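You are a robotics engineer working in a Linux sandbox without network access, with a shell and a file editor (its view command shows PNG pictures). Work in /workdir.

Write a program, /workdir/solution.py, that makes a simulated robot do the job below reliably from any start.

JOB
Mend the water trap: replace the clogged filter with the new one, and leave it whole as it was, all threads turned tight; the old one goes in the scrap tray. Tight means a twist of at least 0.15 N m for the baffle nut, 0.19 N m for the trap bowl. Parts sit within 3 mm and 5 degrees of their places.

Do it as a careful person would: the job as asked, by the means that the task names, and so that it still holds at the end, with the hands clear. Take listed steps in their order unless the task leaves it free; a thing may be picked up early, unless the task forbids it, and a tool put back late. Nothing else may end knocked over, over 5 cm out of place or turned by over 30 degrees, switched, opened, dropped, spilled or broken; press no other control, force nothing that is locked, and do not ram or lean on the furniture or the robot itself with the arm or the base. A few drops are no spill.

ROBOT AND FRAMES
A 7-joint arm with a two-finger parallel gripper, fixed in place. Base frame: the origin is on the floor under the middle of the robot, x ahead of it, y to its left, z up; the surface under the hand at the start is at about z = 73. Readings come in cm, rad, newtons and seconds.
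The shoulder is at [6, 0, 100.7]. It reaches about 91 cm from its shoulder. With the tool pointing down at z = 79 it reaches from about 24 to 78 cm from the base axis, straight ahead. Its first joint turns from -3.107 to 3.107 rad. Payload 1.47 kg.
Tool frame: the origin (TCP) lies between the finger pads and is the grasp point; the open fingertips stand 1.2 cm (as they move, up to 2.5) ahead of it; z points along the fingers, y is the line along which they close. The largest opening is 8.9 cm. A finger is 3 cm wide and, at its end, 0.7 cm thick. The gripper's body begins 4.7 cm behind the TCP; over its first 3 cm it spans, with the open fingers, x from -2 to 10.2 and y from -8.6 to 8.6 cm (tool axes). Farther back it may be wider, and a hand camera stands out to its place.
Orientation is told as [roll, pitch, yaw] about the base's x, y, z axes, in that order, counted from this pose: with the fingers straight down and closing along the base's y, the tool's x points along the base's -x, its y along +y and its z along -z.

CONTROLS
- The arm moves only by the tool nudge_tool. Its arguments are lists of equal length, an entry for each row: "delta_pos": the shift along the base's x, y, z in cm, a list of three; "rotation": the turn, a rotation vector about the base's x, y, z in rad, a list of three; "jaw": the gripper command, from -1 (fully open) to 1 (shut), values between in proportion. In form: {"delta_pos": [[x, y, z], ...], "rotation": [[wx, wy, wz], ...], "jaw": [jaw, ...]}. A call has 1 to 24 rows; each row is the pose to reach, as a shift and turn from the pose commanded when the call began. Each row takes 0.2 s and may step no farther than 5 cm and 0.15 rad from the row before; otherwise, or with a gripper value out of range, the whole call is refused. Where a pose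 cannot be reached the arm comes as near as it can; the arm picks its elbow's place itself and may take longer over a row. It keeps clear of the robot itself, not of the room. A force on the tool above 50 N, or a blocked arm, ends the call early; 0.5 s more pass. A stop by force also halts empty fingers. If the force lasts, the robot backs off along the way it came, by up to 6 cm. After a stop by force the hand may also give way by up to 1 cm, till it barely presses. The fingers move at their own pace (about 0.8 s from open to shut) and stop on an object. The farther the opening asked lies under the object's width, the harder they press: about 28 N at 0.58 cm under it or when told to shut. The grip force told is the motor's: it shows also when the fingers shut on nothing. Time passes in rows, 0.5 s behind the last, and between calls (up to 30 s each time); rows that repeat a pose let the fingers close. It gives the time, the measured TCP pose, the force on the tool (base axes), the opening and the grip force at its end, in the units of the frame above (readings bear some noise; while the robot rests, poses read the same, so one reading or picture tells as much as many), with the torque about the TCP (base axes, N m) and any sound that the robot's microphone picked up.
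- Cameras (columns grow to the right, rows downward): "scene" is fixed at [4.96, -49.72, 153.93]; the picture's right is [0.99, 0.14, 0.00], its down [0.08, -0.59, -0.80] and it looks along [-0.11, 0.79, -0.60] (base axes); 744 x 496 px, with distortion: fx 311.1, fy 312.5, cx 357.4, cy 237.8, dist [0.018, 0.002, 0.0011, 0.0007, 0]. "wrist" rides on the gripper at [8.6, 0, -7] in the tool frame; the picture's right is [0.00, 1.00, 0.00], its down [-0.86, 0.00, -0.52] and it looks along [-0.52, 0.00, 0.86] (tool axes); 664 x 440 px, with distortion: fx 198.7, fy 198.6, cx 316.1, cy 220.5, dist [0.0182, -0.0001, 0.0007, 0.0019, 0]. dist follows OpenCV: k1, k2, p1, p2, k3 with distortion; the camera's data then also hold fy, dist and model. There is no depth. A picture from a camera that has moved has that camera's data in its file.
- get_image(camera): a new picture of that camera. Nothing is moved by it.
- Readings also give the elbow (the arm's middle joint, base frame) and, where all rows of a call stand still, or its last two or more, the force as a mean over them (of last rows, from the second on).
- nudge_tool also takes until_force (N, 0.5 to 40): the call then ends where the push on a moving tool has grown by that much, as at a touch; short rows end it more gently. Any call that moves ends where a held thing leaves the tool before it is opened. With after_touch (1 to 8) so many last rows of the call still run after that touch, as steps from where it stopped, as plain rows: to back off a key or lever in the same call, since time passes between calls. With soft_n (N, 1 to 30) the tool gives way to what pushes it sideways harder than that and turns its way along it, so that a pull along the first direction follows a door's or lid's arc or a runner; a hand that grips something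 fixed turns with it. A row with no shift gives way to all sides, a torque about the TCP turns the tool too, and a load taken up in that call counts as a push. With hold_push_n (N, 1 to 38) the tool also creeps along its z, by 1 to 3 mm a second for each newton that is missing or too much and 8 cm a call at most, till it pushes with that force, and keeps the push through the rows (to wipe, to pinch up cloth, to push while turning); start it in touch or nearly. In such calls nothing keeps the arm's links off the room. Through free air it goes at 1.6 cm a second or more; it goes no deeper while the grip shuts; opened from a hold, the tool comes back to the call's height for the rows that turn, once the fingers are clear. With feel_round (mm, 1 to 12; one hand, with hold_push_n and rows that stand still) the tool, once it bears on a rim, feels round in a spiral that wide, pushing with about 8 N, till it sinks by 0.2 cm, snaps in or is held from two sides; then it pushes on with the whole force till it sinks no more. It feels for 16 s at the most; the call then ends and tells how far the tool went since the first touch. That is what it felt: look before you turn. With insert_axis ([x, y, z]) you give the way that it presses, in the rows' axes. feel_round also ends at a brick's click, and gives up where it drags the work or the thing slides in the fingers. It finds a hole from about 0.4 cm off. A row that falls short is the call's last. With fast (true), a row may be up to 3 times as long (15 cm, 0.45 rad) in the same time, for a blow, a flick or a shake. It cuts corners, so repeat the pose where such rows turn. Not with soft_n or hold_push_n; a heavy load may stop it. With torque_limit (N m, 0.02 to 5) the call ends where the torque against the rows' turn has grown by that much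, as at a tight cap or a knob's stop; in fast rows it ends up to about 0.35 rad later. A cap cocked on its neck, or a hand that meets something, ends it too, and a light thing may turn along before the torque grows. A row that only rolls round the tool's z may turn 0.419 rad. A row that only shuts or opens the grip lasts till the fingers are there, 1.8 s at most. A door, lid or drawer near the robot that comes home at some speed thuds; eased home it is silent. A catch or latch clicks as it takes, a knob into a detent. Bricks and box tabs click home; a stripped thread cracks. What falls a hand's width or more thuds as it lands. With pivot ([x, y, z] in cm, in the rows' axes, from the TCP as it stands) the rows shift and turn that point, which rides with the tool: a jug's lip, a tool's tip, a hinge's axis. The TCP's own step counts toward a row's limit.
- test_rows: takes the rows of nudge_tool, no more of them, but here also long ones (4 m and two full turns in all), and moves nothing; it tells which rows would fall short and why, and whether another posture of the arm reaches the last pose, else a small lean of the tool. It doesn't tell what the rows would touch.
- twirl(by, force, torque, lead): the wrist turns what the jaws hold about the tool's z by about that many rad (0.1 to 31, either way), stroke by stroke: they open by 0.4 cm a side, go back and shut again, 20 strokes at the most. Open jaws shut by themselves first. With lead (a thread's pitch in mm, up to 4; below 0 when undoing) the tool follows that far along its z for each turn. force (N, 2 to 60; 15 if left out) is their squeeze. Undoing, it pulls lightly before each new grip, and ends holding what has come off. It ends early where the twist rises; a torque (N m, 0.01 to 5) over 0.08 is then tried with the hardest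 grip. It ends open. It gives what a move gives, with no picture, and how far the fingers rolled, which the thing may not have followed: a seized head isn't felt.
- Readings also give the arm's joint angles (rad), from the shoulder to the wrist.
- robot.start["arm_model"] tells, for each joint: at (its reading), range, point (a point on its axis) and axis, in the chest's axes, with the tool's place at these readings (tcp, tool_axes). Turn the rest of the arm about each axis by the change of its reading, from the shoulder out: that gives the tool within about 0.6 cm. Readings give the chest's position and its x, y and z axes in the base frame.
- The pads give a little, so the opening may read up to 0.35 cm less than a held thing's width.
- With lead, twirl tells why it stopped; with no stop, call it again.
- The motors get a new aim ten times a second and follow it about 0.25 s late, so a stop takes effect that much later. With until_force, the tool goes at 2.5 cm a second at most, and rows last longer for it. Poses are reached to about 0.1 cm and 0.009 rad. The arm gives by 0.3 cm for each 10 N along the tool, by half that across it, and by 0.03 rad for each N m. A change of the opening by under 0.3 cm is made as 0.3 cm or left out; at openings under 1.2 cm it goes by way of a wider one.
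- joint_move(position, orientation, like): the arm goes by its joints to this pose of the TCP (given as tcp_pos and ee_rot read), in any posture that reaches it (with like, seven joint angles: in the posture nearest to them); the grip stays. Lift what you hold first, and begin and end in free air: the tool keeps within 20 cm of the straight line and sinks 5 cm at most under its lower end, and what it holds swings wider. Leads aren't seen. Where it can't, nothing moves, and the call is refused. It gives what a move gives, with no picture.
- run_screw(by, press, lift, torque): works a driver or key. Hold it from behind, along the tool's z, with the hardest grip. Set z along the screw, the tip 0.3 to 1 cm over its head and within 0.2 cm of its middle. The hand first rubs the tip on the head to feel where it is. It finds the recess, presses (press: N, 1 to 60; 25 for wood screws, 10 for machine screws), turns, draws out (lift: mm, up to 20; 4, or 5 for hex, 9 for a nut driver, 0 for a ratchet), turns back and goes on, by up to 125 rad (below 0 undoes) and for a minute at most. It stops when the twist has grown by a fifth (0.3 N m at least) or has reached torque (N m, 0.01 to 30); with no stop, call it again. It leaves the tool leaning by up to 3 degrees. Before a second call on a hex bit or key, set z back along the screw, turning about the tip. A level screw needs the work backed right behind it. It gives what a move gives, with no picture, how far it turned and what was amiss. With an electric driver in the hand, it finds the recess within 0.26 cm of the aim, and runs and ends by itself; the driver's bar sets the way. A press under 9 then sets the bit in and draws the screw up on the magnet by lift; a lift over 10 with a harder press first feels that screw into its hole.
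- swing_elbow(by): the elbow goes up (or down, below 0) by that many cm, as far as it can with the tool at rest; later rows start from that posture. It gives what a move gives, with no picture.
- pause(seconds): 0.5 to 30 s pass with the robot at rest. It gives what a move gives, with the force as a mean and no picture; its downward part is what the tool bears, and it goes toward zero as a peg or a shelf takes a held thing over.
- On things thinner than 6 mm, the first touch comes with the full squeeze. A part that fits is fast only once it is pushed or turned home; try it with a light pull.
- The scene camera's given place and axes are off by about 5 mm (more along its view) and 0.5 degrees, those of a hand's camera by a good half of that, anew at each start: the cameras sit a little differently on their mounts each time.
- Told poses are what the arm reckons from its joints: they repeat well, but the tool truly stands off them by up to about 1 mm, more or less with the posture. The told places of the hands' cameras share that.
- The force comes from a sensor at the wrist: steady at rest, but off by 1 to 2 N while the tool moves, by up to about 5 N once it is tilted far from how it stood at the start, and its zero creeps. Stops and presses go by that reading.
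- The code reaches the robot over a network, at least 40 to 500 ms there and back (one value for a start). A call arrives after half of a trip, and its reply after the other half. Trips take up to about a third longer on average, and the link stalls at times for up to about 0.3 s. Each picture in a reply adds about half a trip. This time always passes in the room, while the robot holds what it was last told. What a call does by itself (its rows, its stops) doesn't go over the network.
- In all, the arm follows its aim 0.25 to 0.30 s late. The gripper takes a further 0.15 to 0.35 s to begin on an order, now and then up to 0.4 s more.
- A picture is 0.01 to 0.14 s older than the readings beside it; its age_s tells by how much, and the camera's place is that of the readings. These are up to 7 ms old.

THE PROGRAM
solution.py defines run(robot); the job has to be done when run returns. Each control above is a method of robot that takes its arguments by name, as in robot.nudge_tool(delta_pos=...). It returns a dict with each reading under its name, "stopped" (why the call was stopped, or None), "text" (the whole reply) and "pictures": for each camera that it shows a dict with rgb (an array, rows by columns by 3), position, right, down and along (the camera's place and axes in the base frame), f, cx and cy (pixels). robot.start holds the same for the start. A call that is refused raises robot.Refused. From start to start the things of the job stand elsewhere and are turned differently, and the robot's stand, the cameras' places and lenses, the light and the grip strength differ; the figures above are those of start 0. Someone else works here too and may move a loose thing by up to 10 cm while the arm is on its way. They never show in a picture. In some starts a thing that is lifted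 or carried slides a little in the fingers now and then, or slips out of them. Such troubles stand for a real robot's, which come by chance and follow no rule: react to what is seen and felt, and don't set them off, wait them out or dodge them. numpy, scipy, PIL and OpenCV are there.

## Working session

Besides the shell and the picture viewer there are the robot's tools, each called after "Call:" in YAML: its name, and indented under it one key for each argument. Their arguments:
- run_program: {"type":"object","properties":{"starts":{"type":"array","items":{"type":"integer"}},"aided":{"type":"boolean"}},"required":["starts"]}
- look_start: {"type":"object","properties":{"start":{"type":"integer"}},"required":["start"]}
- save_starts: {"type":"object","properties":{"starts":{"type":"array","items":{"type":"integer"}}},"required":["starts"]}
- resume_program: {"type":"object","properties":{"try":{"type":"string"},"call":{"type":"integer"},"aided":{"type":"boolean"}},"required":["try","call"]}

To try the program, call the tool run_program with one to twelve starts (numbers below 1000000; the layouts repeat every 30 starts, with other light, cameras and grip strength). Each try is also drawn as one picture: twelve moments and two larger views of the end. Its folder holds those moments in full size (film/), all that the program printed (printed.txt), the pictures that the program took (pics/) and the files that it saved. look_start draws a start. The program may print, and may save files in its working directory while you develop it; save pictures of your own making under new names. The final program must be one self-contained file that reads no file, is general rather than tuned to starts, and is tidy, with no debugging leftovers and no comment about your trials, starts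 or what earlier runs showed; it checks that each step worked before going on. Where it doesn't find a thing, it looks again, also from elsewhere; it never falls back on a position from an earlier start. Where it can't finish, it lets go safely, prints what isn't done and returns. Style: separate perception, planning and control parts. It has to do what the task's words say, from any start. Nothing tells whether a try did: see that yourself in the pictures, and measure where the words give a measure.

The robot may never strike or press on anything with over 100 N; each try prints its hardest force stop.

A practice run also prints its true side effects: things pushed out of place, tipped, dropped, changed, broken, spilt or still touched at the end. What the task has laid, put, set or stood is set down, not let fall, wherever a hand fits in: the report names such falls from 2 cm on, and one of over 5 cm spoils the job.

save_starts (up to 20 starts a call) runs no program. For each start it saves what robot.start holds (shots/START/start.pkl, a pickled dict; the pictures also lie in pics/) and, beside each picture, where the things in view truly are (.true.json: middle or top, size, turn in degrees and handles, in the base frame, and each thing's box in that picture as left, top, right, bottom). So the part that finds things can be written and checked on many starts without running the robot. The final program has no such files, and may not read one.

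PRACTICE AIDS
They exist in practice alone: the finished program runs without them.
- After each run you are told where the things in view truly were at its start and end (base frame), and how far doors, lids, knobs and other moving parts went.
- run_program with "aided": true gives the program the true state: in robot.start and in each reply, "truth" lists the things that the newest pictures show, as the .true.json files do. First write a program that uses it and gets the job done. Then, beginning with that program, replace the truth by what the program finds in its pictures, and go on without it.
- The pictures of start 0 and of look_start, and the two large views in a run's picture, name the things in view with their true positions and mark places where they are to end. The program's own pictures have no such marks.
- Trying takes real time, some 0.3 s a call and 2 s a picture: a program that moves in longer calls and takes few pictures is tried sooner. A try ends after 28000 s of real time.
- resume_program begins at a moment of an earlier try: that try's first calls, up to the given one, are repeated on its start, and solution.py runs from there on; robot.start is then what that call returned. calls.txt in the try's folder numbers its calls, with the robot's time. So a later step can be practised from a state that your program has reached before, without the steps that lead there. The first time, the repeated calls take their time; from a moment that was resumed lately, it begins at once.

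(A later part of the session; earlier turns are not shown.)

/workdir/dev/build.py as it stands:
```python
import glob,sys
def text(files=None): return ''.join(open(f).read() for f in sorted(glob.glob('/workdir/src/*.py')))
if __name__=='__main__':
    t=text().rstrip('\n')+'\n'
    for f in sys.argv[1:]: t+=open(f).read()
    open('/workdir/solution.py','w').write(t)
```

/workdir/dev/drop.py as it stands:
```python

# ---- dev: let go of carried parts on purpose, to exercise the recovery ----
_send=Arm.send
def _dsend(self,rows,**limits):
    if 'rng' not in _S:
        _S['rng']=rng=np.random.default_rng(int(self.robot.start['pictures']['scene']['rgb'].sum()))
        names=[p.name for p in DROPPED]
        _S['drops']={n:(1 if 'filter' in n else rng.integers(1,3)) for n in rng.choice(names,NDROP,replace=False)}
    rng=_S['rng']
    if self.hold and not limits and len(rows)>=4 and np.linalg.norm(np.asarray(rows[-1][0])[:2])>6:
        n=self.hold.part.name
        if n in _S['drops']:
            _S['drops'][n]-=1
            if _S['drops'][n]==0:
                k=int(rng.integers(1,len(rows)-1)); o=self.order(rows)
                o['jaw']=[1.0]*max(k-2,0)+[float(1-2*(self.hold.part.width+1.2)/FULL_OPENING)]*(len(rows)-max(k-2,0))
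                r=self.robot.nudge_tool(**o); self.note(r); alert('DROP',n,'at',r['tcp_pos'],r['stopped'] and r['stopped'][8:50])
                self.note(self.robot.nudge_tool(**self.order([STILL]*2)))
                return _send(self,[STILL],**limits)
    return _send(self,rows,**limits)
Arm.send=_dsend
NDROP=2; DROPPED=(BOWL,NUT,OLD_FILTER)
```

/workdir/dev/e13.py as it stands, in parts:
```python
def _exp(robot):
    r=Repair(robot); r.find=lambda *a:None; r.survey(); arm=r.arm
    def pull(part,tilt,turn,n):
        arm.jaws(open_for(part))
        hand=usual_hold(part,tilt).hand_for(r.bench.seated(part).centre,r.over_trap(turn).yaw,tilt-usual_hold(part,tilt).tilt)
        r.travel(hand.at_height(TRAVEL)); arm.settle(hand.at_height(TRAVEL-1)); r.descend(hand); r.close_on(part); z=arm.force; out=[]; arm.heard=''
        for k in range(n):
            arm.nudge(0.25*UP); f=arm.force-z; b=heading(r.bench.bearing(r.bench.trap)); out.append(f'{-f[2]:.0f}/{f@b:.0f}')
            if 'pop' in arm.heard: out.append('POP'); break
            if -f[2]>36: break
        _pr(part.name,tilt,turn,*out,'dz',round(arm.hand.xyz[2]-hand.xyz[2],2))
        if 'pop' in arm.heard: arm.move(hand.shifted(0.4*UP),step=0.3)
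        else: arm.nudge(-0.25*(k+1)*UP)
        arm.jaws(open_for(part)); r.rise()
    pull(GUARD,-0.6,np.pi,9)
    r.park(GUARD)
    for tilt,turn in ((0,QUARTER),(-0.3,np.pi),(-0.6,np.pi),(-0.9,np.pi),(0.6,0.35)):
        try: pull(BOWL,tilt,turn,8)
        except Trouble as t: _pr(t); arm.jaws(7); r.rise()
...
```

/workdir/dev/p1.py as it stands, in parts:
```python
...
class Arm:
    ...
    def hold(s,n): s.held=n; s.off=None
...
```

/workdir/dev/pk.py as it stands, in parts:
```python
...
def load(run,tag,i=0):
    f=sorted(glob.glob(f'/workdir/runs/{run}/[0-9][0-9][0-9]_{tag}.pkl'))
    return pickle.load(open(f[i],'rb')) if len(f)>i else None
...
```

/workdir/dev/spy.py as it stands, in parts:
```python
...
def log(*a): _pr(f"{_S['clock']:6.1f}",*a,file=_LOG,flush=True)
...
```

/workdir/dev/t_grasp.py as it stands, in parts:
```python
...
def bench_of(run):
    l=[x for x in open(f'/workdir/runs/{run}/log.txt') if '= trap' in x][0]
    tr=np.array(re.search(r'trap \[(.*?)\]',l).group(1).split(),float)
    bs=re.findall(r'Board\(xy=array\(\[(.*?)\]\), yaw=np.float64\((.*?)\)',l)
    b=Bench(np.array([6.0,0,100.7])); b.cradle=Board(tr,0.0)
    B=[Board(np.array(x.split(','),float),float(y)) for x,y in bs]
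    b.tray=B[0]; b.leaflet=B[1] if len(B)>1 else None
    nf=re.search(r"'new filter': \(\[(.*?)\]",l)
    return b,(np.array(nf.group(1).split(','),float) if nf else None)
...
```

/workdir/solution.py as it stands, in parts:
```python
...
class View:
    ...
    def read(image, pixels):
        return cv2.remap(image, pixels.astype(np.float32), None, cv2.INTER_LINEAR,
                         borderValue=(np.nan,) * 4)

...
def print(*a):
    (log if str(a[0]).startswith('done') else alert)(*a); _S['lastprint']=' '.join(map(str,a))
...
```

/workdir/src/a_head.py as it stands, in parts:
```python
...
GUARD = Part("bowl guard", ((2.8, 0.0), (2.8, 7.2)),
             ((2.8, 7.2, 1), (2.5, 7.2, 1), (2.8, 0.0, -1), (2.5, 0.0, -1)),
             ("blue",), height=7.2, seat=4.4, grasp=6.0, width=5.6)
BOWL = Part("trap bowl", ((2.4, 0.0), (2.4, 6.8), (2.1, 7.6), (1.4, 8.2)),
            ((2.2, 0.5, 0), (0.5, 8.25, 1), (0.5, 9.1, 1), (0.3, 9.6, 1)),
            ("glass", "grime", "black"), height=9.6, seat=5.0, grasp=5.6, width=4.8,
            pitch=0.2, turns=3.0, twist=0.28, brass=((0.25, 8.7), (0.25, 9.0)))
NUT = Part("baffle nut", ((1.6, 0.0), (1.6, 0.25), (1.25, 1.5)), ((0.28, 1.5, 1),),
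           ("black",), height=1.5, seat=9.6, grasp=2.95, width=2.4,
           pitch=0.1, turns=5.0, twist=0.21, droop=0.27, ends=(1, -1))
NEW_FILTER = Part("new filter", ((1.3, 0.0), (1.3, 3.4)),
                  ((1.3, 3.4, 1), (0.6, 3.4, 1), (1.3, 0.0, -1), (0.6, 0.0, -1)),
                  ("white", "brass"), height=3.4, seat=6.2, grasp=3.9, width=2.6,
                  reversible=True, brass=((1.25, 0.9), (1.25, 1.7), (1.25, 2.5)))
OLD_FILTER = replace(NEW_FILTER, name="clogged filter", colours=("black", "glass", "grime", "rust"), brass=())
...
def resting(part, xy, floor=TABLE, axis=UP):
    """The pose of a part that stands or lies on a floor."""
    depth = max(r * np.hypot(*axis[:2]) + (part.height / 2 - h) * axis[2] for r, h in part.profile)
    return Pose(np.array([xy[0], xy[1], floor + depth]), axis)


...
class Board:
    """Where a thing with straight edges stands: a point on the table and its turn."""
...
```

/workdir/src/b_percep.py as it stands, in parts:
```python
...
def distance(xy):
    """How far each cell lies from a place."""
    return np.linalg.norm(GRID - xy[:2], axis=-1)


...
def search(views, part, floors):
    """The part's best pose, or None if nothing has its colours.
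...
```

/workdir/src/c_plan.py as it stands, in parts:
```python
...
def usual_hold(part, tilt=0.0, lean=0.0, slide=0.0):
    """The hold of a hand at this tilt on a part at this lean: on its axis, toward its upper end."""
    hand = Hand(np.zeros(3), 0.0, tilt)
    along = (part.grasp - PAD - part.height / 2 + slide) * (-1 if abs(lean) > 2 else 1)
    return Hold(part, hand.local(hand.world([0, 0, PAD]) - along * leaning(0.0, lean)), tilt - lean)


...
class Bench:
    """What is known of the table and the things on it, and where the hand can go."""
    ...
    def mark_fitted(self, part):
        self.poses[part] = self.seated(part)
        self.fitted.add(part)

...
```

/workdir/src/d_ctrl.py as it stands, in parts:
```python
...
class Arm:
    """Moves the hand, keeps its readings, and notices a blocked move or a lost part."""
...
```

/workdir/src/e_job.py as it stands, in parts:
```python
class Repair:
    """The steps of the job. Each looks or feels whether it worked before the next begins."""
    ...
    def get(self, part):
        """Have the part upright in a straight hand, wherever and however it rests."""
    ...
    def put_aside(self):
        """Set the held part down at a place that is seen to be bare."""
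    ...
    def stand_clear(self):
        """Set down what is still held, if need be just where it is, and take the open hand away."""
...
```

```bash
cd /workdir && grep -m1 '= trap' runs/034_start72/log.txt | cut -c1-330; python3 - <<'EOF'
import pickle,numpy as np,re
d=pickle.load(open('/workdir/runs/034_start72/010_park.bowlguard-put_aside.pkl','rb'))
l=[x for x in open('/workdir/runs/034_start72/log.txt') if '= trap' in x][0]
tr=[float(x) for x in re.search(r'trap \[(.*?)\]',l).group(1).split()]
bs=re.findall(r'Board\(xy=array\(\[(.*?)\]\), yaw=np.float64\((.*?)\)',l)
open('/workdir/dev/e14.py','w').write(f'''
def _exp(robot):
    r=Repair.__new__(Repair); _S['rep']=r
    r.arm=arm=Arm(robot); r.bench=b=Bench(np.array([6.0,0,100.7])); r.as_found={{}}; r.fallen=set(); r.bumps=[]
    arm.camera.mount[:]={d['mount'].tolist()}; arm.camera.table={'np.array('+str(d['table'].tolist())+')'}
    b.cradle=Board(np.array({tr}),0.0); b.tray=Board(np.array([{bs[0][0]}]),{bs[0][1]}); b.leaflet=Board(np.array([{bs[1][0]}]),{bs[1][1]})
    for p in (BOWL,NUT,OLD_FILTER): b.mark_fitted(p)
    b.poses[NEW_FILTER]=resting(NEW_FILTER,[76.5,23.5]); b.bare=np.where(distance(np.array([61.,8.]))<1,9.0,0.0)
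    arm.asked=0.0; arm.hold=usual_hold(GUARD)
    r.put_aside(); _pr('put down',b.poses[GUARD]); r.get(GUARD); _pr('again',arm.hold.centre)
    b.bare[:]=0; r.stand_clear()
_run=_exp
''')
EOF
python3 dev/build.py dev/spy.py dev/e14.py
```

```text
  28.3    = trap [69.14 20.04] mount [ 0.22 -0.19 -0.38  0.01 -0.    0.  ] Board(xy=array([51., 20.]), yaw=np.float64(1.6), score=np.float64(0.791805574282911)) Board(xy=array([81.5,  5.5]), yaw=np.float64(-0.0799999999999994), score=np.float64(1.4911381810474313)) {'new filter': ([76.5, 23.5, 74.7], 177.0), 'baffle nut': ([69.0
```

Call:
resume_program:
  try: "034_start72"
  call: 37
  aided: true

```text
start 72: the program ran to its end; ended at 110 s after 21 calls; force stops 0; side effects: none; picture: runs/036_start72/film.png
truly, at the start (base frame, cm): new filter middle [76.5, 23.5, 74.7], turned 177.0 degrees; baffle nut middle [69.0, 20.0, 83.3], turned -90.0 degrees; trap bowl middle [69.0, 20.0, 82.8], turned -90.0 degrees; bowl guard middle [69.0, 20.0, 81.0], turned -90.0 degrees; scrap tray top [51.2, 20.0, 73.4], turned -90.0 degrees
truly, at the end (base frame, cm): new filter middle [76.5, 23.5, 74.7], turned 177.0 degrees; baffle nut middle [69.0, 20.0, 83.3], turned -90.0 degrees; trap bowl middle [69.0, 20.0, 82.8], turned -90.0 degrees; bowl guard middle [61.2, 8.9, 76.6], turned -99.0 degrees; clogged filter middle [69.0, 20.0, 80.9], turned -90.0 degrees; scrap tray top [51.2, 20.0, 73.4], turned -90.0 degrees; scrap tray middle [51.2, 20.0, 74.1], turned -90.0 degrees; water trap leaflet middle [90.6, 5.7, 86.3], turned -93.0 degrees
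put down Pose(centre=array([61.28,  8.88, 76.6 ]), axis=array([0., 0., 1.]), score=np.float64(1.191616230862042), spin=np.float64(0.3575930817563843))
again [ 0.04 -0.    2.41]
89 MOVED bowl guard [61.1, 8.4, 76.9] -> [61.2, 8.9, 76.6] tilt 0 tcp [61.06, 8.46, 82.16] ['put_down']
END  110.3 calls 21 cpu 4
```

```bash
cd /workdir && python3 dev/build.py dev/spy.py dev/drop.py && python3 -c "import ast;ast.parse(open('solution.py').read())" && echo ok
```

```text
ok
```

Call:
run_program:
  starts: [75,180,182,186,188,193,197,199,205,208]
  aided: true

```text
start 75: the program ran to its end; ended at 1094 s after 540 calls; force stops 0; side effects: none; picture: runs/037_start75/film.png
truly, at the start (base frame, cm): new filter middle [54.7, 16.9, 74.7], turned -97.0 degrees; baffle nut middle [64.0, 20.0, 83.3], turned -90.0 degrees; trap bowl middle [64.0, 20.0, 82.8], turned -90.0 degrees; bowl guard middle [64.0, 20.0, 81.0], turned -90.0 degrees; scrap tray top [46.2, 20.0, 73.4], turned -90.0 degrees; scrap tray middle [46.2, 20.0, 74.1], turned -90.0 degrees
truly, at the end (base frame, cm): new filter middle [64.0, 20.1, 80.9], turned -139.0 degrees; baffle nut middle [64.0, 20.0, 83.3], turned 3.0 degrees; trap bowl middle [64.0, 20.0, 82.8], turned -86.0 degrees; bowl guard middle [64.0, 20.0, 81.0], turned -88.0 degrees; clogged filter middle [46.6, 20.0, 75.1], turned 11.0 degrees; scrap tray top [46.2, 20.0, 73.4], turned -90.0 degrees; scrap tray middle [46.2, 20.0, 74.1], turned -90.0 degrees
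429 slide clogged filter [  3.72   0.07 -11.02] tilt 0 tcp [50.49, 20.23, 87.96]
429 DROP clogged filter at [50.49, 20.23, 87.96] None
432 trouble: the clogged filter slipped out of the fingers
546 ['lower_onto_trap.newfilter'] stopped in row 4: it sank and bears again, or is held from two sides; the commanded pose is now the measured one ['the tool went since the first touch: [-0.15, 0.0, 0.0]']
798 slide trap bowl [ -9.26  10.84 -15.34] tilt 90 tcp [64.11, 20.13, 91.47]
798 DROP trap bowl at [64.11, 20.13, 91.47] None
801 trouble: the trap bowl slipped out of the fingers
894 slide trap bowl [ 0.17 -0.   -0.16] tilt 0 tcp [63.89, 20.05, 84.46]
END done: check the scrap tray 1093.7 calls 540 cpu 51

start 180: the program ran to its end; ended at 1268 s after 613 calls; force stops 0; side effects: none; picture: runs/037_start180/film.png
truly, at the start (base frame, cm): new filter middle [59.4, 29.6, 74.7], turned 138.0 degrees; baffle nut middle [69.0, 25.0, 83.3], turned -90.0 degrees; trap bowl middle [69.0, 25.0, 82.8], turned -90.0 degrees; bowl guard middle [69.0, 25.0, 81.0], turned -90.0 degrees; clogged filter middle [69.0, 25.0, 80.9], turned -90.0 degrees; scrap tray top [55.9, 20.7, 73.4], turned 99.0 degrees
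truly, at the end (base frame, cm): new filter middle [69.1, 25.0, 80.9], turned 137.0 degrees; baffle nut middle [69.0, 25.0, 83.3], turned 141.0 degrees; trap bowl middle [69.0, 25.0, 82.8], turned -2.0 degrees; bowl guard middle [69.0, 25.0, 81.0], turned -90.0 degrees; clogged filter middle [56.1, 20.5, 75.1], turned -37.0 degrees; scrap tray top [55.9, 20.7, 73.4], turned 99.0 degrees; scrap tray middle [55.9, 20.7, 74.1], turned 99.0 degrees
227 slide trap bowl [ 10.65   1.43 -14.51] tilt 90 tcp [52.98, 5.4, 90.6]
227 DROP trap bowl at [52.98, 5.4, 90.6] None
231 trouble: the trap bowl slipped out of the fingers
564 DROP baffle nut at [69.12, 25.02, 87.82] None
567 trouble: the baffle nut slipped out of the fingers
610 MOVED baffle nut [45.0, 31.5, 83.7] -> [52.8, 33.9, 73.8] tilt 180 tcp [52.35, 34.55, 76.13] ['pick_up.bafflenut']
625 MOVED baffle nut [44.5, 11.5, 74.9] -> [44.9, 11.6, 74.3] tilt 103 tcp [45.23, 9.22, 75.66] ['put_down']
668 MOVED baffle nut [44.4, 11.6, 74.1] -> [44.4, 11.7, 73.7] tilt 0 tcp [45.01, 9.82, 75.85] ['put_down']
742 trouble: the baffle nut does not take its thread
END done: check the scrap tray 1267.8 calls 613 cpu 42

start 182: the program ran to its end; ended at 1055 s after 543 calls; force stops 0; side effects: none; picture: runs/037_start182/film.png
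truly, at the start (base frame, cm): new filter middle [53.8, 28.9, 74.7], turned -94.0 degrees; baffle nut middle [64.0, 25.0, 83.3], turned -90.0 degrees; trap bowl middle [64.0, 25.0, 82.8], turned -90.0 degrees; bowl guard middle [64.0, 25.0, 81.0], turned -90.0 degrees; clogged filter middle [64.0, 25.0, 80.9], turned -90.0 degrees; scrap tray top [46.2, 25.0, 73.4], turned -90.0 degrees; scrap tray middle [46.2, 25.0, 74.1], turned -90.0 degrees
truly, at the end (base frame, cm): new filter middle [64.0, 25.1, 80.9], turned -111.0 degrees; baffle nut middle [64.0, 25.0, 83.3], turned 29.0 degrees; trap bowl middle [64.0, 25.0, 82.8], turned -93.0 degrees; bowl guard middle [64.0, 25.0, 81.0], turned -85.0 degrees; clogged filter middle [46.1, 24.9, 75.1], turned -13.0 degrees; scrap tray top [45.6, 25.1, 73.4], turned -88.0 degrees; scrap tray middle [45.6, 25.1, 74.1], turned -88.0 degrees
431 slide clogged filter [  2.9    0.12 -11.07] tilt 0 tcp [50.44, 25.67, 87.98]
431 MOVED scrap tray [46.2, 25.0, 74.1] -> [45.6, 25.1, 74.1] tilt 0 tcp [50.44, 25.67, 87.98] ['scrap.cloggedfilter']
431 DROP clogged filter at [50.44, 25.67, 87.98] None
434 trouble: the clogged filter slipped out of the fingers
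555 slide baffle nut [ -8.67  10.03 -11.92] tilt 0 tcp [64.04, 25.12, 87.86]
555 DROP baffle nut at [64.04, 25.12, 87.86] None
558 trouble: the baffle nut slipped out of the fingers
855 slide trap bowl [-0.05 -0.01 -0.26] tilt 1 tcp [64.07, 25.1, 84.51]
1017 ['lower_onto_trap.bowlguard'] None ['the tool went since the first touch: [-0.27, 0.0, -7.88]']
END done: check the scrap tray 1054.5 calls 543 cpu 39

start 186: the program ran to its end; ended at 1230 s after 568 calls; force stops 0; side effects: none; picture: runs/037_start186/film.png
truly, at the start (base frame, cm): new filter middle [77.9, 9.5, 74.7], turned -60.0 degrees; baffle nut middle [69.0, 5.0, 83.3], turned -90.0 degrees; trap bowl middle [69.0, 5.0, 82.8], turned -90.0 degrees; bowl guard middle [69.0, 5.0, 81.0], turned -90.0 degrees; clogged filter middle [69.0, 5.0, 80.9], turned -90.0 degrees; scrap tray top [58.2, 6.9, 73.4], turned 95.0 degrees
truly, at the end (base frame, cm): new filter middle [69.0, 5.1, 80.9], turned -114.0 degrees; baffle nut middle [69.0, 5.0, 83.3], turned 124.0 degrees; trap bowl middle [101.6, 17.6, 75.4], turned -7.0 degrees; bowl guard middle [62.6, -8.0, 76.6], turned -105.0 degrees; clogged filter middle [58.1, 7.0, 75.1], turned -27.0 degrees; scrap tray top [58.2, 6.9, 73.4], turned 95.0 degrees; scrap tray middle [58.2, 6.9, 74.1], turned 95.0 degrees
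442 slide baffle nut [ -0.52   1.15 -10.22] tilt 0 tcp [50.55, -3.28, 86.14]
442 trouble: the baffle nut slipped out of the fingers
484 trouble: the clogged filter slipped out of the fingers
627 slide baffle nut [ -9.15 -13.39 -11.87] tilt 180 tcp [69.07, 5.13, 87.86]
627 DROP baffle nut at [69.07, 5.13, 87.86] None
630 trouble: the baffle nut slipped out of the fingers
693 MOVED baffle nut [48.0, -4.5, 74.8] -> [48.1, -4.4, 74.3] tilt 103 tcp [47.77, -6.83, 75.68] ['put_down']
745 MOVED baffle nut [48.2, -4.6, 74.0] -> [48.1, -4.7, 73.7] tilt 0 tcp [48.24, -3.01, 76.25] ['put_down']
1004 slide trap bowl [ 22.25  27.03 -15.1 ] tilt 90 tcp [69.05, 5.04, 91.5]
END stopped: giving up on the trap bowl. Not 1229.8 calls 568 cpu 65

start 188: the program ran to its end; ended at 1210 s after 599 calls; force stops 0; side effects: none; picture: runs/037_start188/film.png
truly, at the start (base frame, cm): new filter middle [55.8, 25.8, 74.7], turned 96.0 degrees; baffle nut middle [64.0, 25.0, 83.3], turned -90.0 degrees; trap bowl middle [64.0, 25.0, 82.8], turned -90.0 degrees; bowl guard middle [64.0, 25.0, 81.0], turned -90.0 degrees; clogged filter middle [64.0, 25.0, 80.9], turned -90.0 degrees; scrap tray top [46.6, 21.4, 73.4], turned -167.0 degrees
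truly, at the end (base frame, cm): new filter middle [64.0, 25.1, 80.9], turned 66.0 degrees; baffle nut middle [64.0, 25.0, 83.3], turned -37.0 degrees; trap bowl middle [64.0, 25.0, 82.8], turned -80.0 degrees; bowl guard middle [64.0, 25.0, 81.0], turned -89.0 degrees; clogged filter middle [46.6, 21.1, 75.1], turned 55.0 degrees; scrap tray top [46.6, 21.4, 73.4], turned -167.0 degrees; scrap tray middle [46.6, 21.4, 74.1], turned -167.0 degrees
443 MOVED new filter [55.8, 25.8, 74.7] -> [55.1, 27.0, 74.7] tilt 0 tcp [50.44, 21.32, 87.92] ['scrap.cloggedfilter']
443 slide clogged filter [  4.24   0.11 -11.06] tilt 0 tcp [50.44, 21.32, 87.92]
443 DROP clogged filter at [50.44, 21.32, 87.92] None
446 trouble: the clogged filter slipped out of the fingers
594 slide baffle nut [ -3.09  -8.02 -11.33] tilt 103 tcp [64.01, 24.98, 87.75]
594 DROP baffle nut at [64.01, 24.98, 87.75] None
596 trouble: the baffle nut slipped out of the fingers
680 unfold ['put_aside']
683 slide baffle nut [0.22 0.04 0.01] tilt 74 tcp [46.0, 16.75, 104.97]
END done: check the scrap tray 1209.7 calls 599 cpu 56

start 193: the program ran to its end; ended at 989 s after 542 calls; force stops 0; side effects: none; picture: runs/037_start193/film.png
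truly, at the start (base frame, cm): new filter middle [80.2, 4.2, 74.7], turned -10.0 degrees; baffle nut middle [69.0, 5.0, 83.3], turned -90.0 degrees; trap bowl middle [69.0, 5.0, 82.8], turned -90.0 degrees; bowl guard middle [69.0, 5.0, 81.0], turned -90.0 degrees; scrap tray top [51.2, 5.0, 73.4], turned -90.0 degrees; scrap tray middle [51.2, 5.0, 74.1], turned -90.0 degrees
truly, at the end (base frame, cm): new filter middle [69.0, 5.1, 80.9], turned -64.0 degrees; baffle nut middle [69.0, 5.0, 83.3], turned 30.0 degrees; trap bowl middle [69.0, 5.0, 82.8], turned 85.0 degrees; bowl guard middle [69.0, 5.0, 81.0], turned -89.0 degrees; clogged filter middle [50.9, 5.0, 75.1], turned -25.0 degrees; scrap tray top [51.2, 5.0, 73.4], turned -90.0 degrees; scrap tray middle [51.2, 5.0, 74.1], turned -90.0 degrees
190 slide trap bowl [ -4.68 -10.4  -14.74] tilt 90 tcp [61.01, 16.94, 90.96]
190 DROP trap bowl at [61.01, 16.94, 90.96] None
192 trouble: the trap bowl slipped out of the fingers
429 MOVED new filter [80.2, 4.2, 74.7] -> [86.7, 10.0, 74.7] tilt 0 tcp [79.87, 4.1, 83.33] ['approach']
429 MOVED new filter [86.7, 10.0, 74.7] -> [87.2, 10.4, 74.7] tilt 0 tcp [79.87, 4.1, 83.33] ['sight.newfilter']
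525 slide baffle nut [ -6.39   5.77 -11.89] tilt 0 tcp [68.91, 4.91, 87.78]
525 DROP baffle nut at [68.91, 4.91, 87.78] None
527 trouble: the baffle nut slipped out of the fingers
579 slide baffle nut [ 0.19 -0.03 -0.1 ] tilt 0 tcp [68.99, 4.96, 86.08]
END done: check the scrap tray 989.4 calls 542 cpu 37

start 197: the program ran to its end; ended at 501 s after 212 calls; force stops 0; side effects: none; picture: runs/037_start197/film.png
truly, at the start (base frame, cm): new filter middle [55.0, 30.5, 74.7], turned 176.0 degrees; baffle nut middle [64.0, 30.0, 83.3], turned -90.0 degrees; trap bowl middle [64.0, 30.0, 82.8], turned -90.0 degrees; bowl guard middle [64.0, 30.0, 81.0], turned -90.0 degrees; scrap tray top [45.2, 32.9, 73.4], turned -31.0 degrees; scrap tray middle [45.2, 32.9, 74.1], turned -31.0 degrees
truly, at the end (base frame, cm): new filter middle [54.7, 30.7, 74.7], turned 175.0 degrees; baffle nut middle [64.0, 30.0, 83.3], turned -90.0 degrees; trap bowl middle [57.3, 27.9, 76.3], turned -55.0 degrees; bowl guard middle [60.0, 16.1, 76.6], turned -100.0 degrees; clogged filter middle [64.0, 30.0, 80.9], turned -90.0 degrees; scrap tray top [45.2, 32.9, 73.4], turned -31.0 degrees; scrap tray middle [45.2, 32.9, 74.1], turned -31.0 degrees
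199 MOVED new filter [55.0, 30.5, 74.7] -> [54.7, 30.7, 74.7] tilt 0 tcp [45.47, 17.97, 90.62] ['put_aside']
199 slide trap bowl [ -4.13  14.81 -13.38] tilt 117 tcp [45.47, 17.97, 90.62]
199 DROP trap bowl at [45.47, 17.97, 90.62] None
202 trouble: the trap bowl slipped out of the fingers
256 trouble: the trap bowl is nowhere to be seen
341 trouble: the trap bowl is nowhere to be seen
411 trouble: the trap bowl is nowhere to be seen
498 trouble: the trap bowl is nowhere to be seen
498 stopped: giving up on the trap bowl. Not done: take off the trap bowl; take off the baffle nut; put the clogged filter in the scrap tray; fit the new filter; fit the baffle nut; fit the trap bowl; fit the bowl guard; check the scrap tray
END stopped: giving up on the trap bowl. Not 501.3 calls 212 cpu 51

start 199: the program ran to its end; ended at 1302 s after 460 calls; force stops 0; side effects: none; picture: runs/037_start199/film.png
truly, at the start (base frame, cm): new filter middle [80.8, 7.0, 74.7], turned 96.0 degrees; baffle nut middle [69.0, 5.0, 83.3], turned -90.0 degrees; trap bowl middle [69.0, 5.0, 82.8], turned -90.0 degrees; bowl guard middle [69.0, 5.0, 81.0], turned -90.0 degrees; clogged filter middle [69.0, 5.0, 80.9], turned -90.0 degrees; scrap tray top [54.8, 8.6, 73.4], turned 35.0 degrees
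truly, at the end (base frame, cm): new filter middle [80.8, 7.0, 74.7], turned 96.0 degrees; baffle nut middle [64.5, 20.0, 73.7], turned -48.0 degrees; trap bowl middle [45.0, -2.9, 77.8], turned -49.0 degrees; bowl guard middle [59.5, -6.0, 76.6], turned -104.0 degrees; clogged filter middle [67.8, 5.1, 83.7], turned -88.0 degrees; scrap tray top [54.8, 8.6, 73.4], turned 35.0 degrees; scrap tray middle [54.8, 8.6, 74.1], turned 35.0 degrees
230 slide trap bowl [-13.61 -12.12 -14.33] tilt 90 tcp [64.53, 19.99, 90.62]
230 DROP trap bowl at [64.53, 19.99, 90.62] None
232 slide trap bowl [-0.19  0.19 -0.01] tilt 90 tcp [64.53, 19.95, 90.62]
233 trouble: the trap bowl slipped out of the fingers
496 slide clogged filter [ 9.31 -0.43 -2.08] tilt 40 tcp [58.87, 7.61, 88.01]
496 DROP clogged filter at [58.87, 7.61, 88.01] None
499 trouble: the clogged filter slipped out of the fingers
814 trouble: the clogged filter is nowhere to be seen
909 ['find.cloggedfilter'] None ['out of reach, approached as far as the arm can: row 20 (row 20: joint 1 at its end (1 is at the shoulder); short by 0.7 cm and 0.035 rad)']
END stopped: giving up on the clogged filter 1301.9 calls 460 cpu 62

start 205: the program ran to its end; ended at 1070 s after 583 calls; force stops 0; side effects: none; picture: runs/037_start205/film.png
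truly, at the start (base frame, cm): new filter middle [71.6, 15.5, 74.7], turned 60.0 degrees; baffle nut middle [64.0, 20.0, 83.3], turned -90.0 degrees; trap bowl middle [64.0, 20.0, 82.8], turned -90.0 degrees; bowl guard middle [64.0, 20.0, 81.0], turned -90.0 degrees; scrap tray top [47.1, 22.0, 73.4], turned -73.0 degrees
truly, at the end (base frame, cm): new filter middle [64.0, 19.9, 80.9], turned -4.0 degrees; baffle nut middle [64.0, 20.0, 83.3], turned 4.0 degrees; trap bowl middle [64.0, 20.0, 82.8], turned -26.0 degrees; bowl guard middle [64.0, 20.0, 81.0], turned -87.0 degrees; clogged filter middle [47.0, 22.0, 75.1], turned 22.0 degrees; scrap tray top [47.1, 22.0, 73.4], turned -73.0 degrees; scrap tray middle [47.1, 22.0, 74.1], turned -73.0 degrees
190 slide trap bowl [  0.72   4.73 -14.44] tilt 90 tcp [57.53, 33.04, 90.55]
190 DROP trap bowl at [57.53, 33.04, 90.55] None
193 trouble: the trap bowl slipped out of the fingers
410 slide clogged filter [  1.84  -0.41 -11.14] tilt 0 tcp [51.0, 22.37, 87.96]
410 DROP clogged filter at [51.0, 22.37, 87.96] None
413 trouble: the clogged filter slipped out of the fingers
606 ['lower_onto_trap.newfilter'] stopped in row 4: it sank and bears again, or is held from two sides; the commanded pose is now the measured one ['the tool went since the first touch: [-0.12, -0.15, 0.01]']
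END done: check the scrap tray 1070.3 calls 583 cpu 46

start 208: the program ran to its end; ended at 1054 s after 515 calls; force stops 0; side effects: none; picture: runs/037_start208/film.png
truly, at the start (base frame, cm): new filter middle [60.1, 20.8, 74.7], turned 142.0 degrees; baffle nut middle [69.0, 25.0, 83.3], turned -90.0 degrees; trap bowl middle [69.0, 25.0, 82.8], turned -90.0 degrees; bowl guard middle [69.0, 25.0, 81.0], turned -90.0 degrees; clogged filter middle [69.0, 25.0, 80.9], turned -90.0 degrees; scrap tray top [51.2, 28.0, 73.4], turned -74.0 degrees
truly, at the end (base frame, cm): new filter middle [69.0, 25.0, 80.9], turned 97.0 degrees; baffle nut middle [69.0, 25.0, 83.3], turned 5.0 degrees; trap bowl middle [69.0, 25.0, 82.8], turned -81.0 degrees; bowl guard middle [69.0, 25.0, 81.0], turned -90.0 degrees; clogged filter middle [50.6, 27.9, 75.1], turned -26.0 degrees; scrap tray top [50.7, 28.0, 73.4], turned -77.0 degrees; scrap tray middle [50.7, 28.0, 74.1], turned -77.0 degrees
452 slide clogged filter [  3.57  -0.27 -11.68] tilt 90 tcp [54.91, 28.57, 87.99]
452 MOVED scrap tray [51.2, 28.0, 74.1] -> [50.7, 28.0, 74.1] tilt 0 tcp [54.91, 28.57, 87.99] ['scrap.cloggedfilter']
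452 DROP clogged filter at [54.91, 28.57, 87.99] None
455 trouble: the clogged filter slipped out of the fingers
545 slide clogged filter [-0.04 -0.03 -0.25] tilt 0 tcp [50.53, 27.95, 77.58]
END done: check the scrap tray 1053.8 calls 515 cpu 36
```

```bash
cd /workdir && python3 dev/build.py && python3 -c "import solution; print(solution.run)" && wc -l solution.py && grep -n -i "truth\|pickle\|open(\|spy\|debug\|start [0-9]\|trial" solution.py; ls runs | sed 's/.*start//' | sort -n | uniq | tail -3; md5sum solution.py
```

```text
<function run at 0x7f64974fcd60>
1632 solution.py
199
205
208
0cc021f41abbc84e8e4721ec3972e28a  solution.py
```

Call:
run_program:
  starts: [300,301,302,303,304,305,306,307,308,309]

```text
start 300: the program ran to its end; ended at 942 s after 484 calls; force stops 0; side effects: none; picture: runs/038_start300/film.png
truly, at the start (base frame, cm): new filter middle [59.4, 29.6, 74.7], turned 138.0 degrees; baffle nut middle [69.0, 25.0, 83.3], turned -90.0 degrees; trap bowl middle [69.0, 25.0, 82.8], turned -90.0 degrees; bowl guard middle [69.0, 25.0, 81.0], turned -90.0 degrees; clogged filter middle [69.0, 25.0, 80.9], turned -90.0 degrees; scrap tray top [55.9, 20.7, 73.4], turned 99.0 degrees
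truly, at the end (base frame, cm): new filter middle [68.9, 25.1, 80.9], turned 148.0 degrees; baffle nut middle [69.0, 25.0, 83.3], turned 5.0 degrees; trap bowl middle [69.0, 25.0, 82.8], turned -82.0 degrees; bowl guard middle [69.0, 25.0, 81.0], turned -86.0 degrees; clogged filter middle [55.6, 21.0, 75.1], turned -35.0 degrees; scrap tray top [55.9, 20.7, 73.4], turned 99.0 degrees; scrap tray middle [55.9, 20.7, 74.1], turned 99.0 degrees
done: find the trap, the tray and the new filter
done: take off the bowl guard
done: take off the trap bowl
done: take off the baffle nut
done: put the clogged filter in the scrap tray
done: fit the new filter
done: fit the baffle nut
done: fit the trap bowl
done: fit the bowl guard
done: check the scrap tray

start 301: the program ran to its end; ended at 996 s after 476 calls; force stops 0; side effects: none; picture: runs/038_start301/film.png
truly, at the start (base frame, cm): new filter middle [59.6, 20.5, 74.7], turned -55.0 degrees; baffle nut middle [69.0, 25.0, 83.3], turned -90.0 degrees; trap bowl middle [69.0, 25.0, 82.8], turned -90.0 degrees; bowl guard middle [69.0, 25.0, 81.0], turned -90.0 degrees; clogged filter middle [69.0, 25.0, 80.9], turned -90.0 degrees; scrap tray top [51.2, 25.0, 73.4], turned -90.0 degrees
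truly, at the end (base frame, cm): new filter middle [69.1, 25.1, 80.9], turned -92.0 degrees; baffle nut middle [69.0, 25.0, 83.3], turned 6.0 degrees; trap bowl middle [69.0, 25.0, 82.8], turned -82.0 degrees; bowl guard middle [69.0, 25.0, 81.0], turned -89.0 degrees; clogged filter middle [51.6, 25.0, 75.1], turned -48.0 degrees; scrap tray top [51.2, 25.0, 73.4], turned -90.0 degrees; scrap tray middle [51.2, 25.0, 74.1], turned -90.0 degrees
done: find the trap, the tray and the new filter
done: take off the bowl guard
done: take off the trap bowl
done: take off the baffle nut
done: put the clogged filter in the scrap tray
done: fit the new filter
done: fit the baffle nut
done: fit the trap bowl
done: fit the bowl guard
done: check the scrap tray

start 302: the program ran to its end; ended at 1199 s after 622 calls; force stops 0; side effects: none; picture: runs/038_start302/film.png
truly, at the start (base frame, cm): new filter middle [53.8, 28.9, 74.7], turned -94.0 degrees; baffle nut middle [64.0, 25.0, 83.3], turned -90.0 degrees; trap bowl middle [64.0, 25.0, 82.8], turned -90.0 degrees; bowl guard middle [64.0, 25.0, 81.0], turned -90.0 degrees; scrap tray top [46.2, 25.0, 73.4], turned -90.0 degrees
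truly, at the end (base frame, cm): new filter middle [63.9, 25.0, 80.9], turned 135.0 degrees; baffle nut middle [64.0, 25.0, 83.3], turned -15.0 degrees; trap bowl middle [64.0, 25.0, 82.8], turned -81.0 degrees; bowl guard middle [64.0, 25.0, 81.0], turned -88.0 degrees; clogged filter middle [46.1, 25.0, 75.1], turned -45.0 degrees; scrap tray top [46.2, 25.0, 73.4], turned -90.0 degrees; scrap tray middle [46.2, 25.0, 74.1], turned -90.0 degrees
done: find the trap, the tray and the new filter
done: take off the bowl guard
done: take off the trap bowl
done: take off the baffle nut
done: put the clogged filter in the scrap tray
trouble: the new filter slipped out of the fingers
done: fit the new filter
done: fit the baffle nut
done: fit the trap bowl
trouble: the bowl guard slipped out of the fingers
trouble: the bowl guard slipped out of the fingers
done: fit the bowl guard
done: check the scrap tray

start 303: the program ran to its end; ended at 1006 s after 492 calls; force stops 0; side effects: none; picture: runs/038_start303/film.png
truly, at the start (base frame, cm): new filter middle [72.6, 23.7, 74.7], turned -87.0 degrees; baffle nut middle [64.0, 20.0, 83.3], turned -90.0 degrees; trap bowl middle [64.0, 20.0, 82.8], turned -90.0 degrees; bowl guard middle [64.0, 20.0, 81.0], turned -90.0 degrees; scrap tray top [45.6, 22.5, 73.4], turned -96.0 degrees; scrap tray middle [45.6, 22.5, 74.1], turned -96.0 degrees
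truly, at the end (base frame, cm): new filter middle [64.1, 20.0, 80.9], turned -139.0 degrees; baffle nut middle [64.0, 20.0, 83.3], turned 1.0 degrees; trap bowl middle [64.0, 20.0, 82.8], turned -83.0 degrees; bowl guard middle [64.0, 20.0, 81.0], turned -89.0 degrees; clogged filter middle [45.6, 22.4, 75.1], turned -47.0 degrees; scrap tray top [45.6, 22.5, 73.4], turned -96.0 degrees; scrap tray middle [45.6, 22.5, 74.1], turned -96.0 degrees
done: find the trap, the tray and the new filter
done: take off the bowl guard
done: take off the trap bowl
done: take off the baffle nut
done: put the clogged filter in the scrap tray
done: fit the new filter
done: fit the baffle nut
done: fit the trap bowl
done: fit the bowl guard
done: check the scrap tray

start 304: the program ran to its end; ended at 631 s after 323 calls; force stops 0; side effects: none; picture: runs/038_start304/film.png
truly, at the start (base frame, cm): new filter middle [54.5, 24.2, 74.7], turned 123.0 degrees; baffle nut middle [64.0, 25.0, 83.3], turned -90.0 degrees; trap bowl middle [64.0, 25.0, 82.8], turned -90.0 degrees; bowl guard middle [64.0, 25.0, 81.0], turned -90.0 degrees; clogged filter middle [64.0, 25.0, 80.9], turned -90.0 degrees; scrap tray top [45.1, 21.9, 73.4], turned 93.0 degrees; scrap tray middle [45.1, 21.9, 74.1], turned 93.0 degrees
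truly, at the end (base frame, cm): new filter middle [63.9, 25.0, 80.9], turned 124.0 degrees; baffle nut middle [45.9, 7.1, 73.7], turned -57.0 degrees; trap bowl middle [54.4, 38.6, 77.8], turned -127.0 degrees; bowl guard middle [51.6, 7.4, 76.6], turned -73.0 degrees; clogged filter middle [45.0, 22.1, 75.1], turned -48.0 degrees; scrap tray top [45.1, 21.9, 73.4], turned 93.0 degrees; scrap tray middle [45.1, 21.9, 74.1], turned 93.0 degrees
done: find the trap, the tray and the new filter
done: take off the bowl guard
done: take off the trap bowl
done: take off the baffle nut
done: put the clogged filter in the scrap tray
done: fit the new filter
trouble: the hand met something
trouble: the hand met something
trouble: the hand met something
trouble: the hand met something
trouble: the hand met something
stopped: giving up on the baffle nut. Not done: fit the baffle nut; fit the trap bowl; fit the bowl guard; check the scrap tray

start 305: the program ran to its end; ended at 896 s after 470 calls; force stops 0; side effects: none; picture: runs/038_start305/film.png
truly, at the start (base frame, cm): new filter middle [59.7, 24.2, 74.7], turned -56.0 degrees; baffle nut middle [69.0, 25.0, 83.3], turned -90.0 degrees; trap bowl middle [69.0, 25.0, 82.8], turned -90.0 degrees; bowl guard middle [69.0, 25.0, 81.0], turned -90.0 degrees; scrap tray top [51.2, 25.0, 73.4], turned -90.0 degrees
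truly, at the end (base frame, cm): new filter middle [69.1, 25.0, 80.9], turned -91.0 degrees; baffle nut middle [69.0, 25.0, 83.3], turned 8.0 degrees; trap bowl middle [69.0, 25.0, 82.8], turned -97.0 degrees; bowl guard middle [69.0, 25.0, 81.0], turned -90.0 degrees; clogged filter middle [51.4, 25.1, 75.1], turned -48.0 degrees; scrap tray top [51.2, 25.0, 73.4], turned -90.0 degrees; scrap tray middle [51.2, 25.0, 74.1], turned -90.0 degrees
done: find the trap, the tray and the new filter
done: take off the bowl guard
done: take off the trap bowl
done: take off the baffle nut
done: put the clogged filter in the scrap tray
done: fit the new filter
done: fit the baffle nut
done: fit the trap bowl
done: fit the bowl guard
done: check the scrap tray

start 306: the program ran to its end; ended at 985 s after 489 calls; force stops 0; side effects: none; picture: runs/038_start306/film.png
truly, at the start (base frame, cm): new filter middle [77.9, 9.5, 74.7], turned -60.0 degrees; baffle nut middle [69.0, 5.0, 83.3], turned -90.0 degrees; trap bowl middle [69.0, 5.0, 82.8], turned -90.0 degrees; bowl guard middle [69.0, 5.0, 81.0], turned -90.0 degrees; clogged filter middle [69.0, 5.0, 80.9], turned -90.0 degrees; scrap tray top [58.2, 6.9, 73.4], turned 95.0 degrees
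truly, at the end (base frame, cm): new filter middle [69.1, 5.1, 80.9], turned -115.0 degrees; baffle nut middle [69.0, 5.0, 83.3], turned -10.0 degrees; trap bowl middle [69.0, 5.0, 82.8], turned -82.0 degrees; bowl guard middle [69.0, 5.0, 81.0], turned -89.0 degrees; clogged filter middle [58.5, 6.9, 75.1], turned -24.0 degrees; scrap tray top [58.2, 6.9, 73.4], turned 95.0 degrees; scrap tray middle [58.2, 6.9, 74.1], turned 95.0 degrees
done: find the trap, the tray and the new filter
done: take off the bowl guard
done: take off the trap bowl
done: take off the baffle nut
done: put the clogged filter in the scrap tray
done: fit the new filter
done: fit the baffle nut
done: fit the trap bowl
done: fit the bowl guard
done: check the scrap tray

start 307: the program ran to its end; ended at 1166 s after 508 calls; force stops 0; side effects: none; picture: runs/038_start307/film.png
truly, at the start (base frame, cm): new filter middle [82.2, 17.2, 74.7], turned -49.0 degrees; baffle nut middle [69.0, 20.0, 83.3], turned -90.0 degrees; trap bowl middle [69.0, 20.0, 82.8], turned -90.0 degrees; bowl guard middle [69.0, 20.0, 81.0], turned -90.0 degrees; clogged filter middle [69.0, 20.0, 80.9], turned -90.0 degrees; scrap tray top [52.7, 23.1, 73.4], turned -43.0 degrees; scrap tray middle [52.7, 23.1, 74.1], turned -43.0 degrees
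truly, at the end (base frame, cm): new filter middle [69.1, 20.0, 80.9], turned 85.0 degrees; baffle nut middle [69.0, 20.0, 83.3], turned 7.0 degrees; trap bowl middle [69.0, 20.0, 82.8], turned -86.0 degrees; bowl guard middle [69.0, 20.0, 81.0], turned -89.0 degrees; clogged filter middle [53.1, 22.9, 75.1], turned -131.0 degrees; scrap tray top [52.7, 23.1, 73.4], turned -43.0 degrees; scrap tray middle [52.7, 23.1, 74.1], turned -43.0 degrees
done: find the trap, the tray and the new filter
done: take off the bowl guard
done: take off the trap bowl
done: take off the baffle nut
done: put the clogged filter in the scrap tray
done: fit the new filter
done: fit the baffle nut
done: fit the trap bowl
done: fit the bowl guard
done: check the scrap tray

start 308: the program ran to its end; ended at 1067 s after 480 calls; force stops 0; side effects: none; picture: runs/038_start308/film.png
truly, at the start (base frame, cm): new filter middle [55.8, 25.8, 74.7], turned 96.0 degrees; baffle nut middle [64.0, 25.0, 83.3], turned -90.0 degrees; trap bowl middle [64.0, 25.0, 82.8], turned -90.0 degrees; bowl guard middle [64.0, 25.0, 81.0], turned -90.0 degrees; clogged filter middle [64.0, 25.0, 80.9], turned -90.0 degrees; scrap tray top [46.6, 21.4, 73.4], turned -167.0 degrees
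truly, at the end (base frame, cm): new filter middle [64.1, 25.1, 80.9], turned 38.0 degrees; baffle nut middle [64.0, 25.0, 83.3], turned -48.0 degrees; trap bowl middle [64.0, 25.0, 82.8], turned -78.0 degrees; bowl guard middle [64.0, 25.0, 81.0], turned -89.0 degrees; clogged filter middle [46.5, 21.6, 75.1], turned -84.0 degrees; scrap tray top [46.6, 21.4, 73.4], turned -167.0 degrees; scrap tray middle [46.6, 21.4, 74.1], turned -167.0 degrees
done: find the trap, the tray and the new filter
done: take off the bowl guard
done: take off the trap bowl
done: take off the baffle nut
done: put the clogged filter in the scrap tray
done: fit the new filter
done: fit the baffle nut
done: fit the trap bowl
done: fit the bowl guard
done: check the scrap tray

start 309: the program ran to its end; ended at 889 s after 468 calls; force stops 0; side effects: none; picture: runs/038_start309/film.png
truly, at the start (base frame, cm): new filter middle [54.6, 33.4, 74.7], turned -152.0 degrees; baffle nut middle [64.0, 30.0, 83.3], turned -90.0 degrees; trap bowl middle [64.0, 30.0, 82.8], turned -90.0 degrees; bowl guard middle [64.0, 30.0, 81.0], turned -90.0 degrees; clogged filter middle [64.0, 30.0, 80.9], turned -90.0 degrees; scrap tray top [46.2, 30.0, 73.4], turned -90.0 degrees; scrap tray middle [46.2, 30.0, 74.1], turned -90.0 degrees
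truly, at the end (base frame, cm): new filter middle [64.0, 30.1, 80.9], turned -160.0 degrees; baffle nut middle [64.0, 30.0, 83.3], turned 11.0 degrees; trap bowl middle [64.0, 30.0, 82.8], turned -81.0 degrees; bowl guard middle [64.0, 30.0, 81.0], turned -89.0 degrees; clogged filter middle [46.0, 30.1, 75.1], turned -39.0 degrees; scrap tray top [46.2, 30.0, 73.4], turned -90.0 degrees; scrap tray middle [46.2, 30.0, 74.1], turned -90.0 degrees
done: find the trap, the tray and the new filter
done: take off the bowl guard
done: take off the trap bowl
done: take off the baffle nut
done: put the clogged filter in the scrap tray
done: fit the new filter
done: fit the baffle nut
done: fit the trap bowl
done: fit the bowl guard
done: check the scrap tray
```

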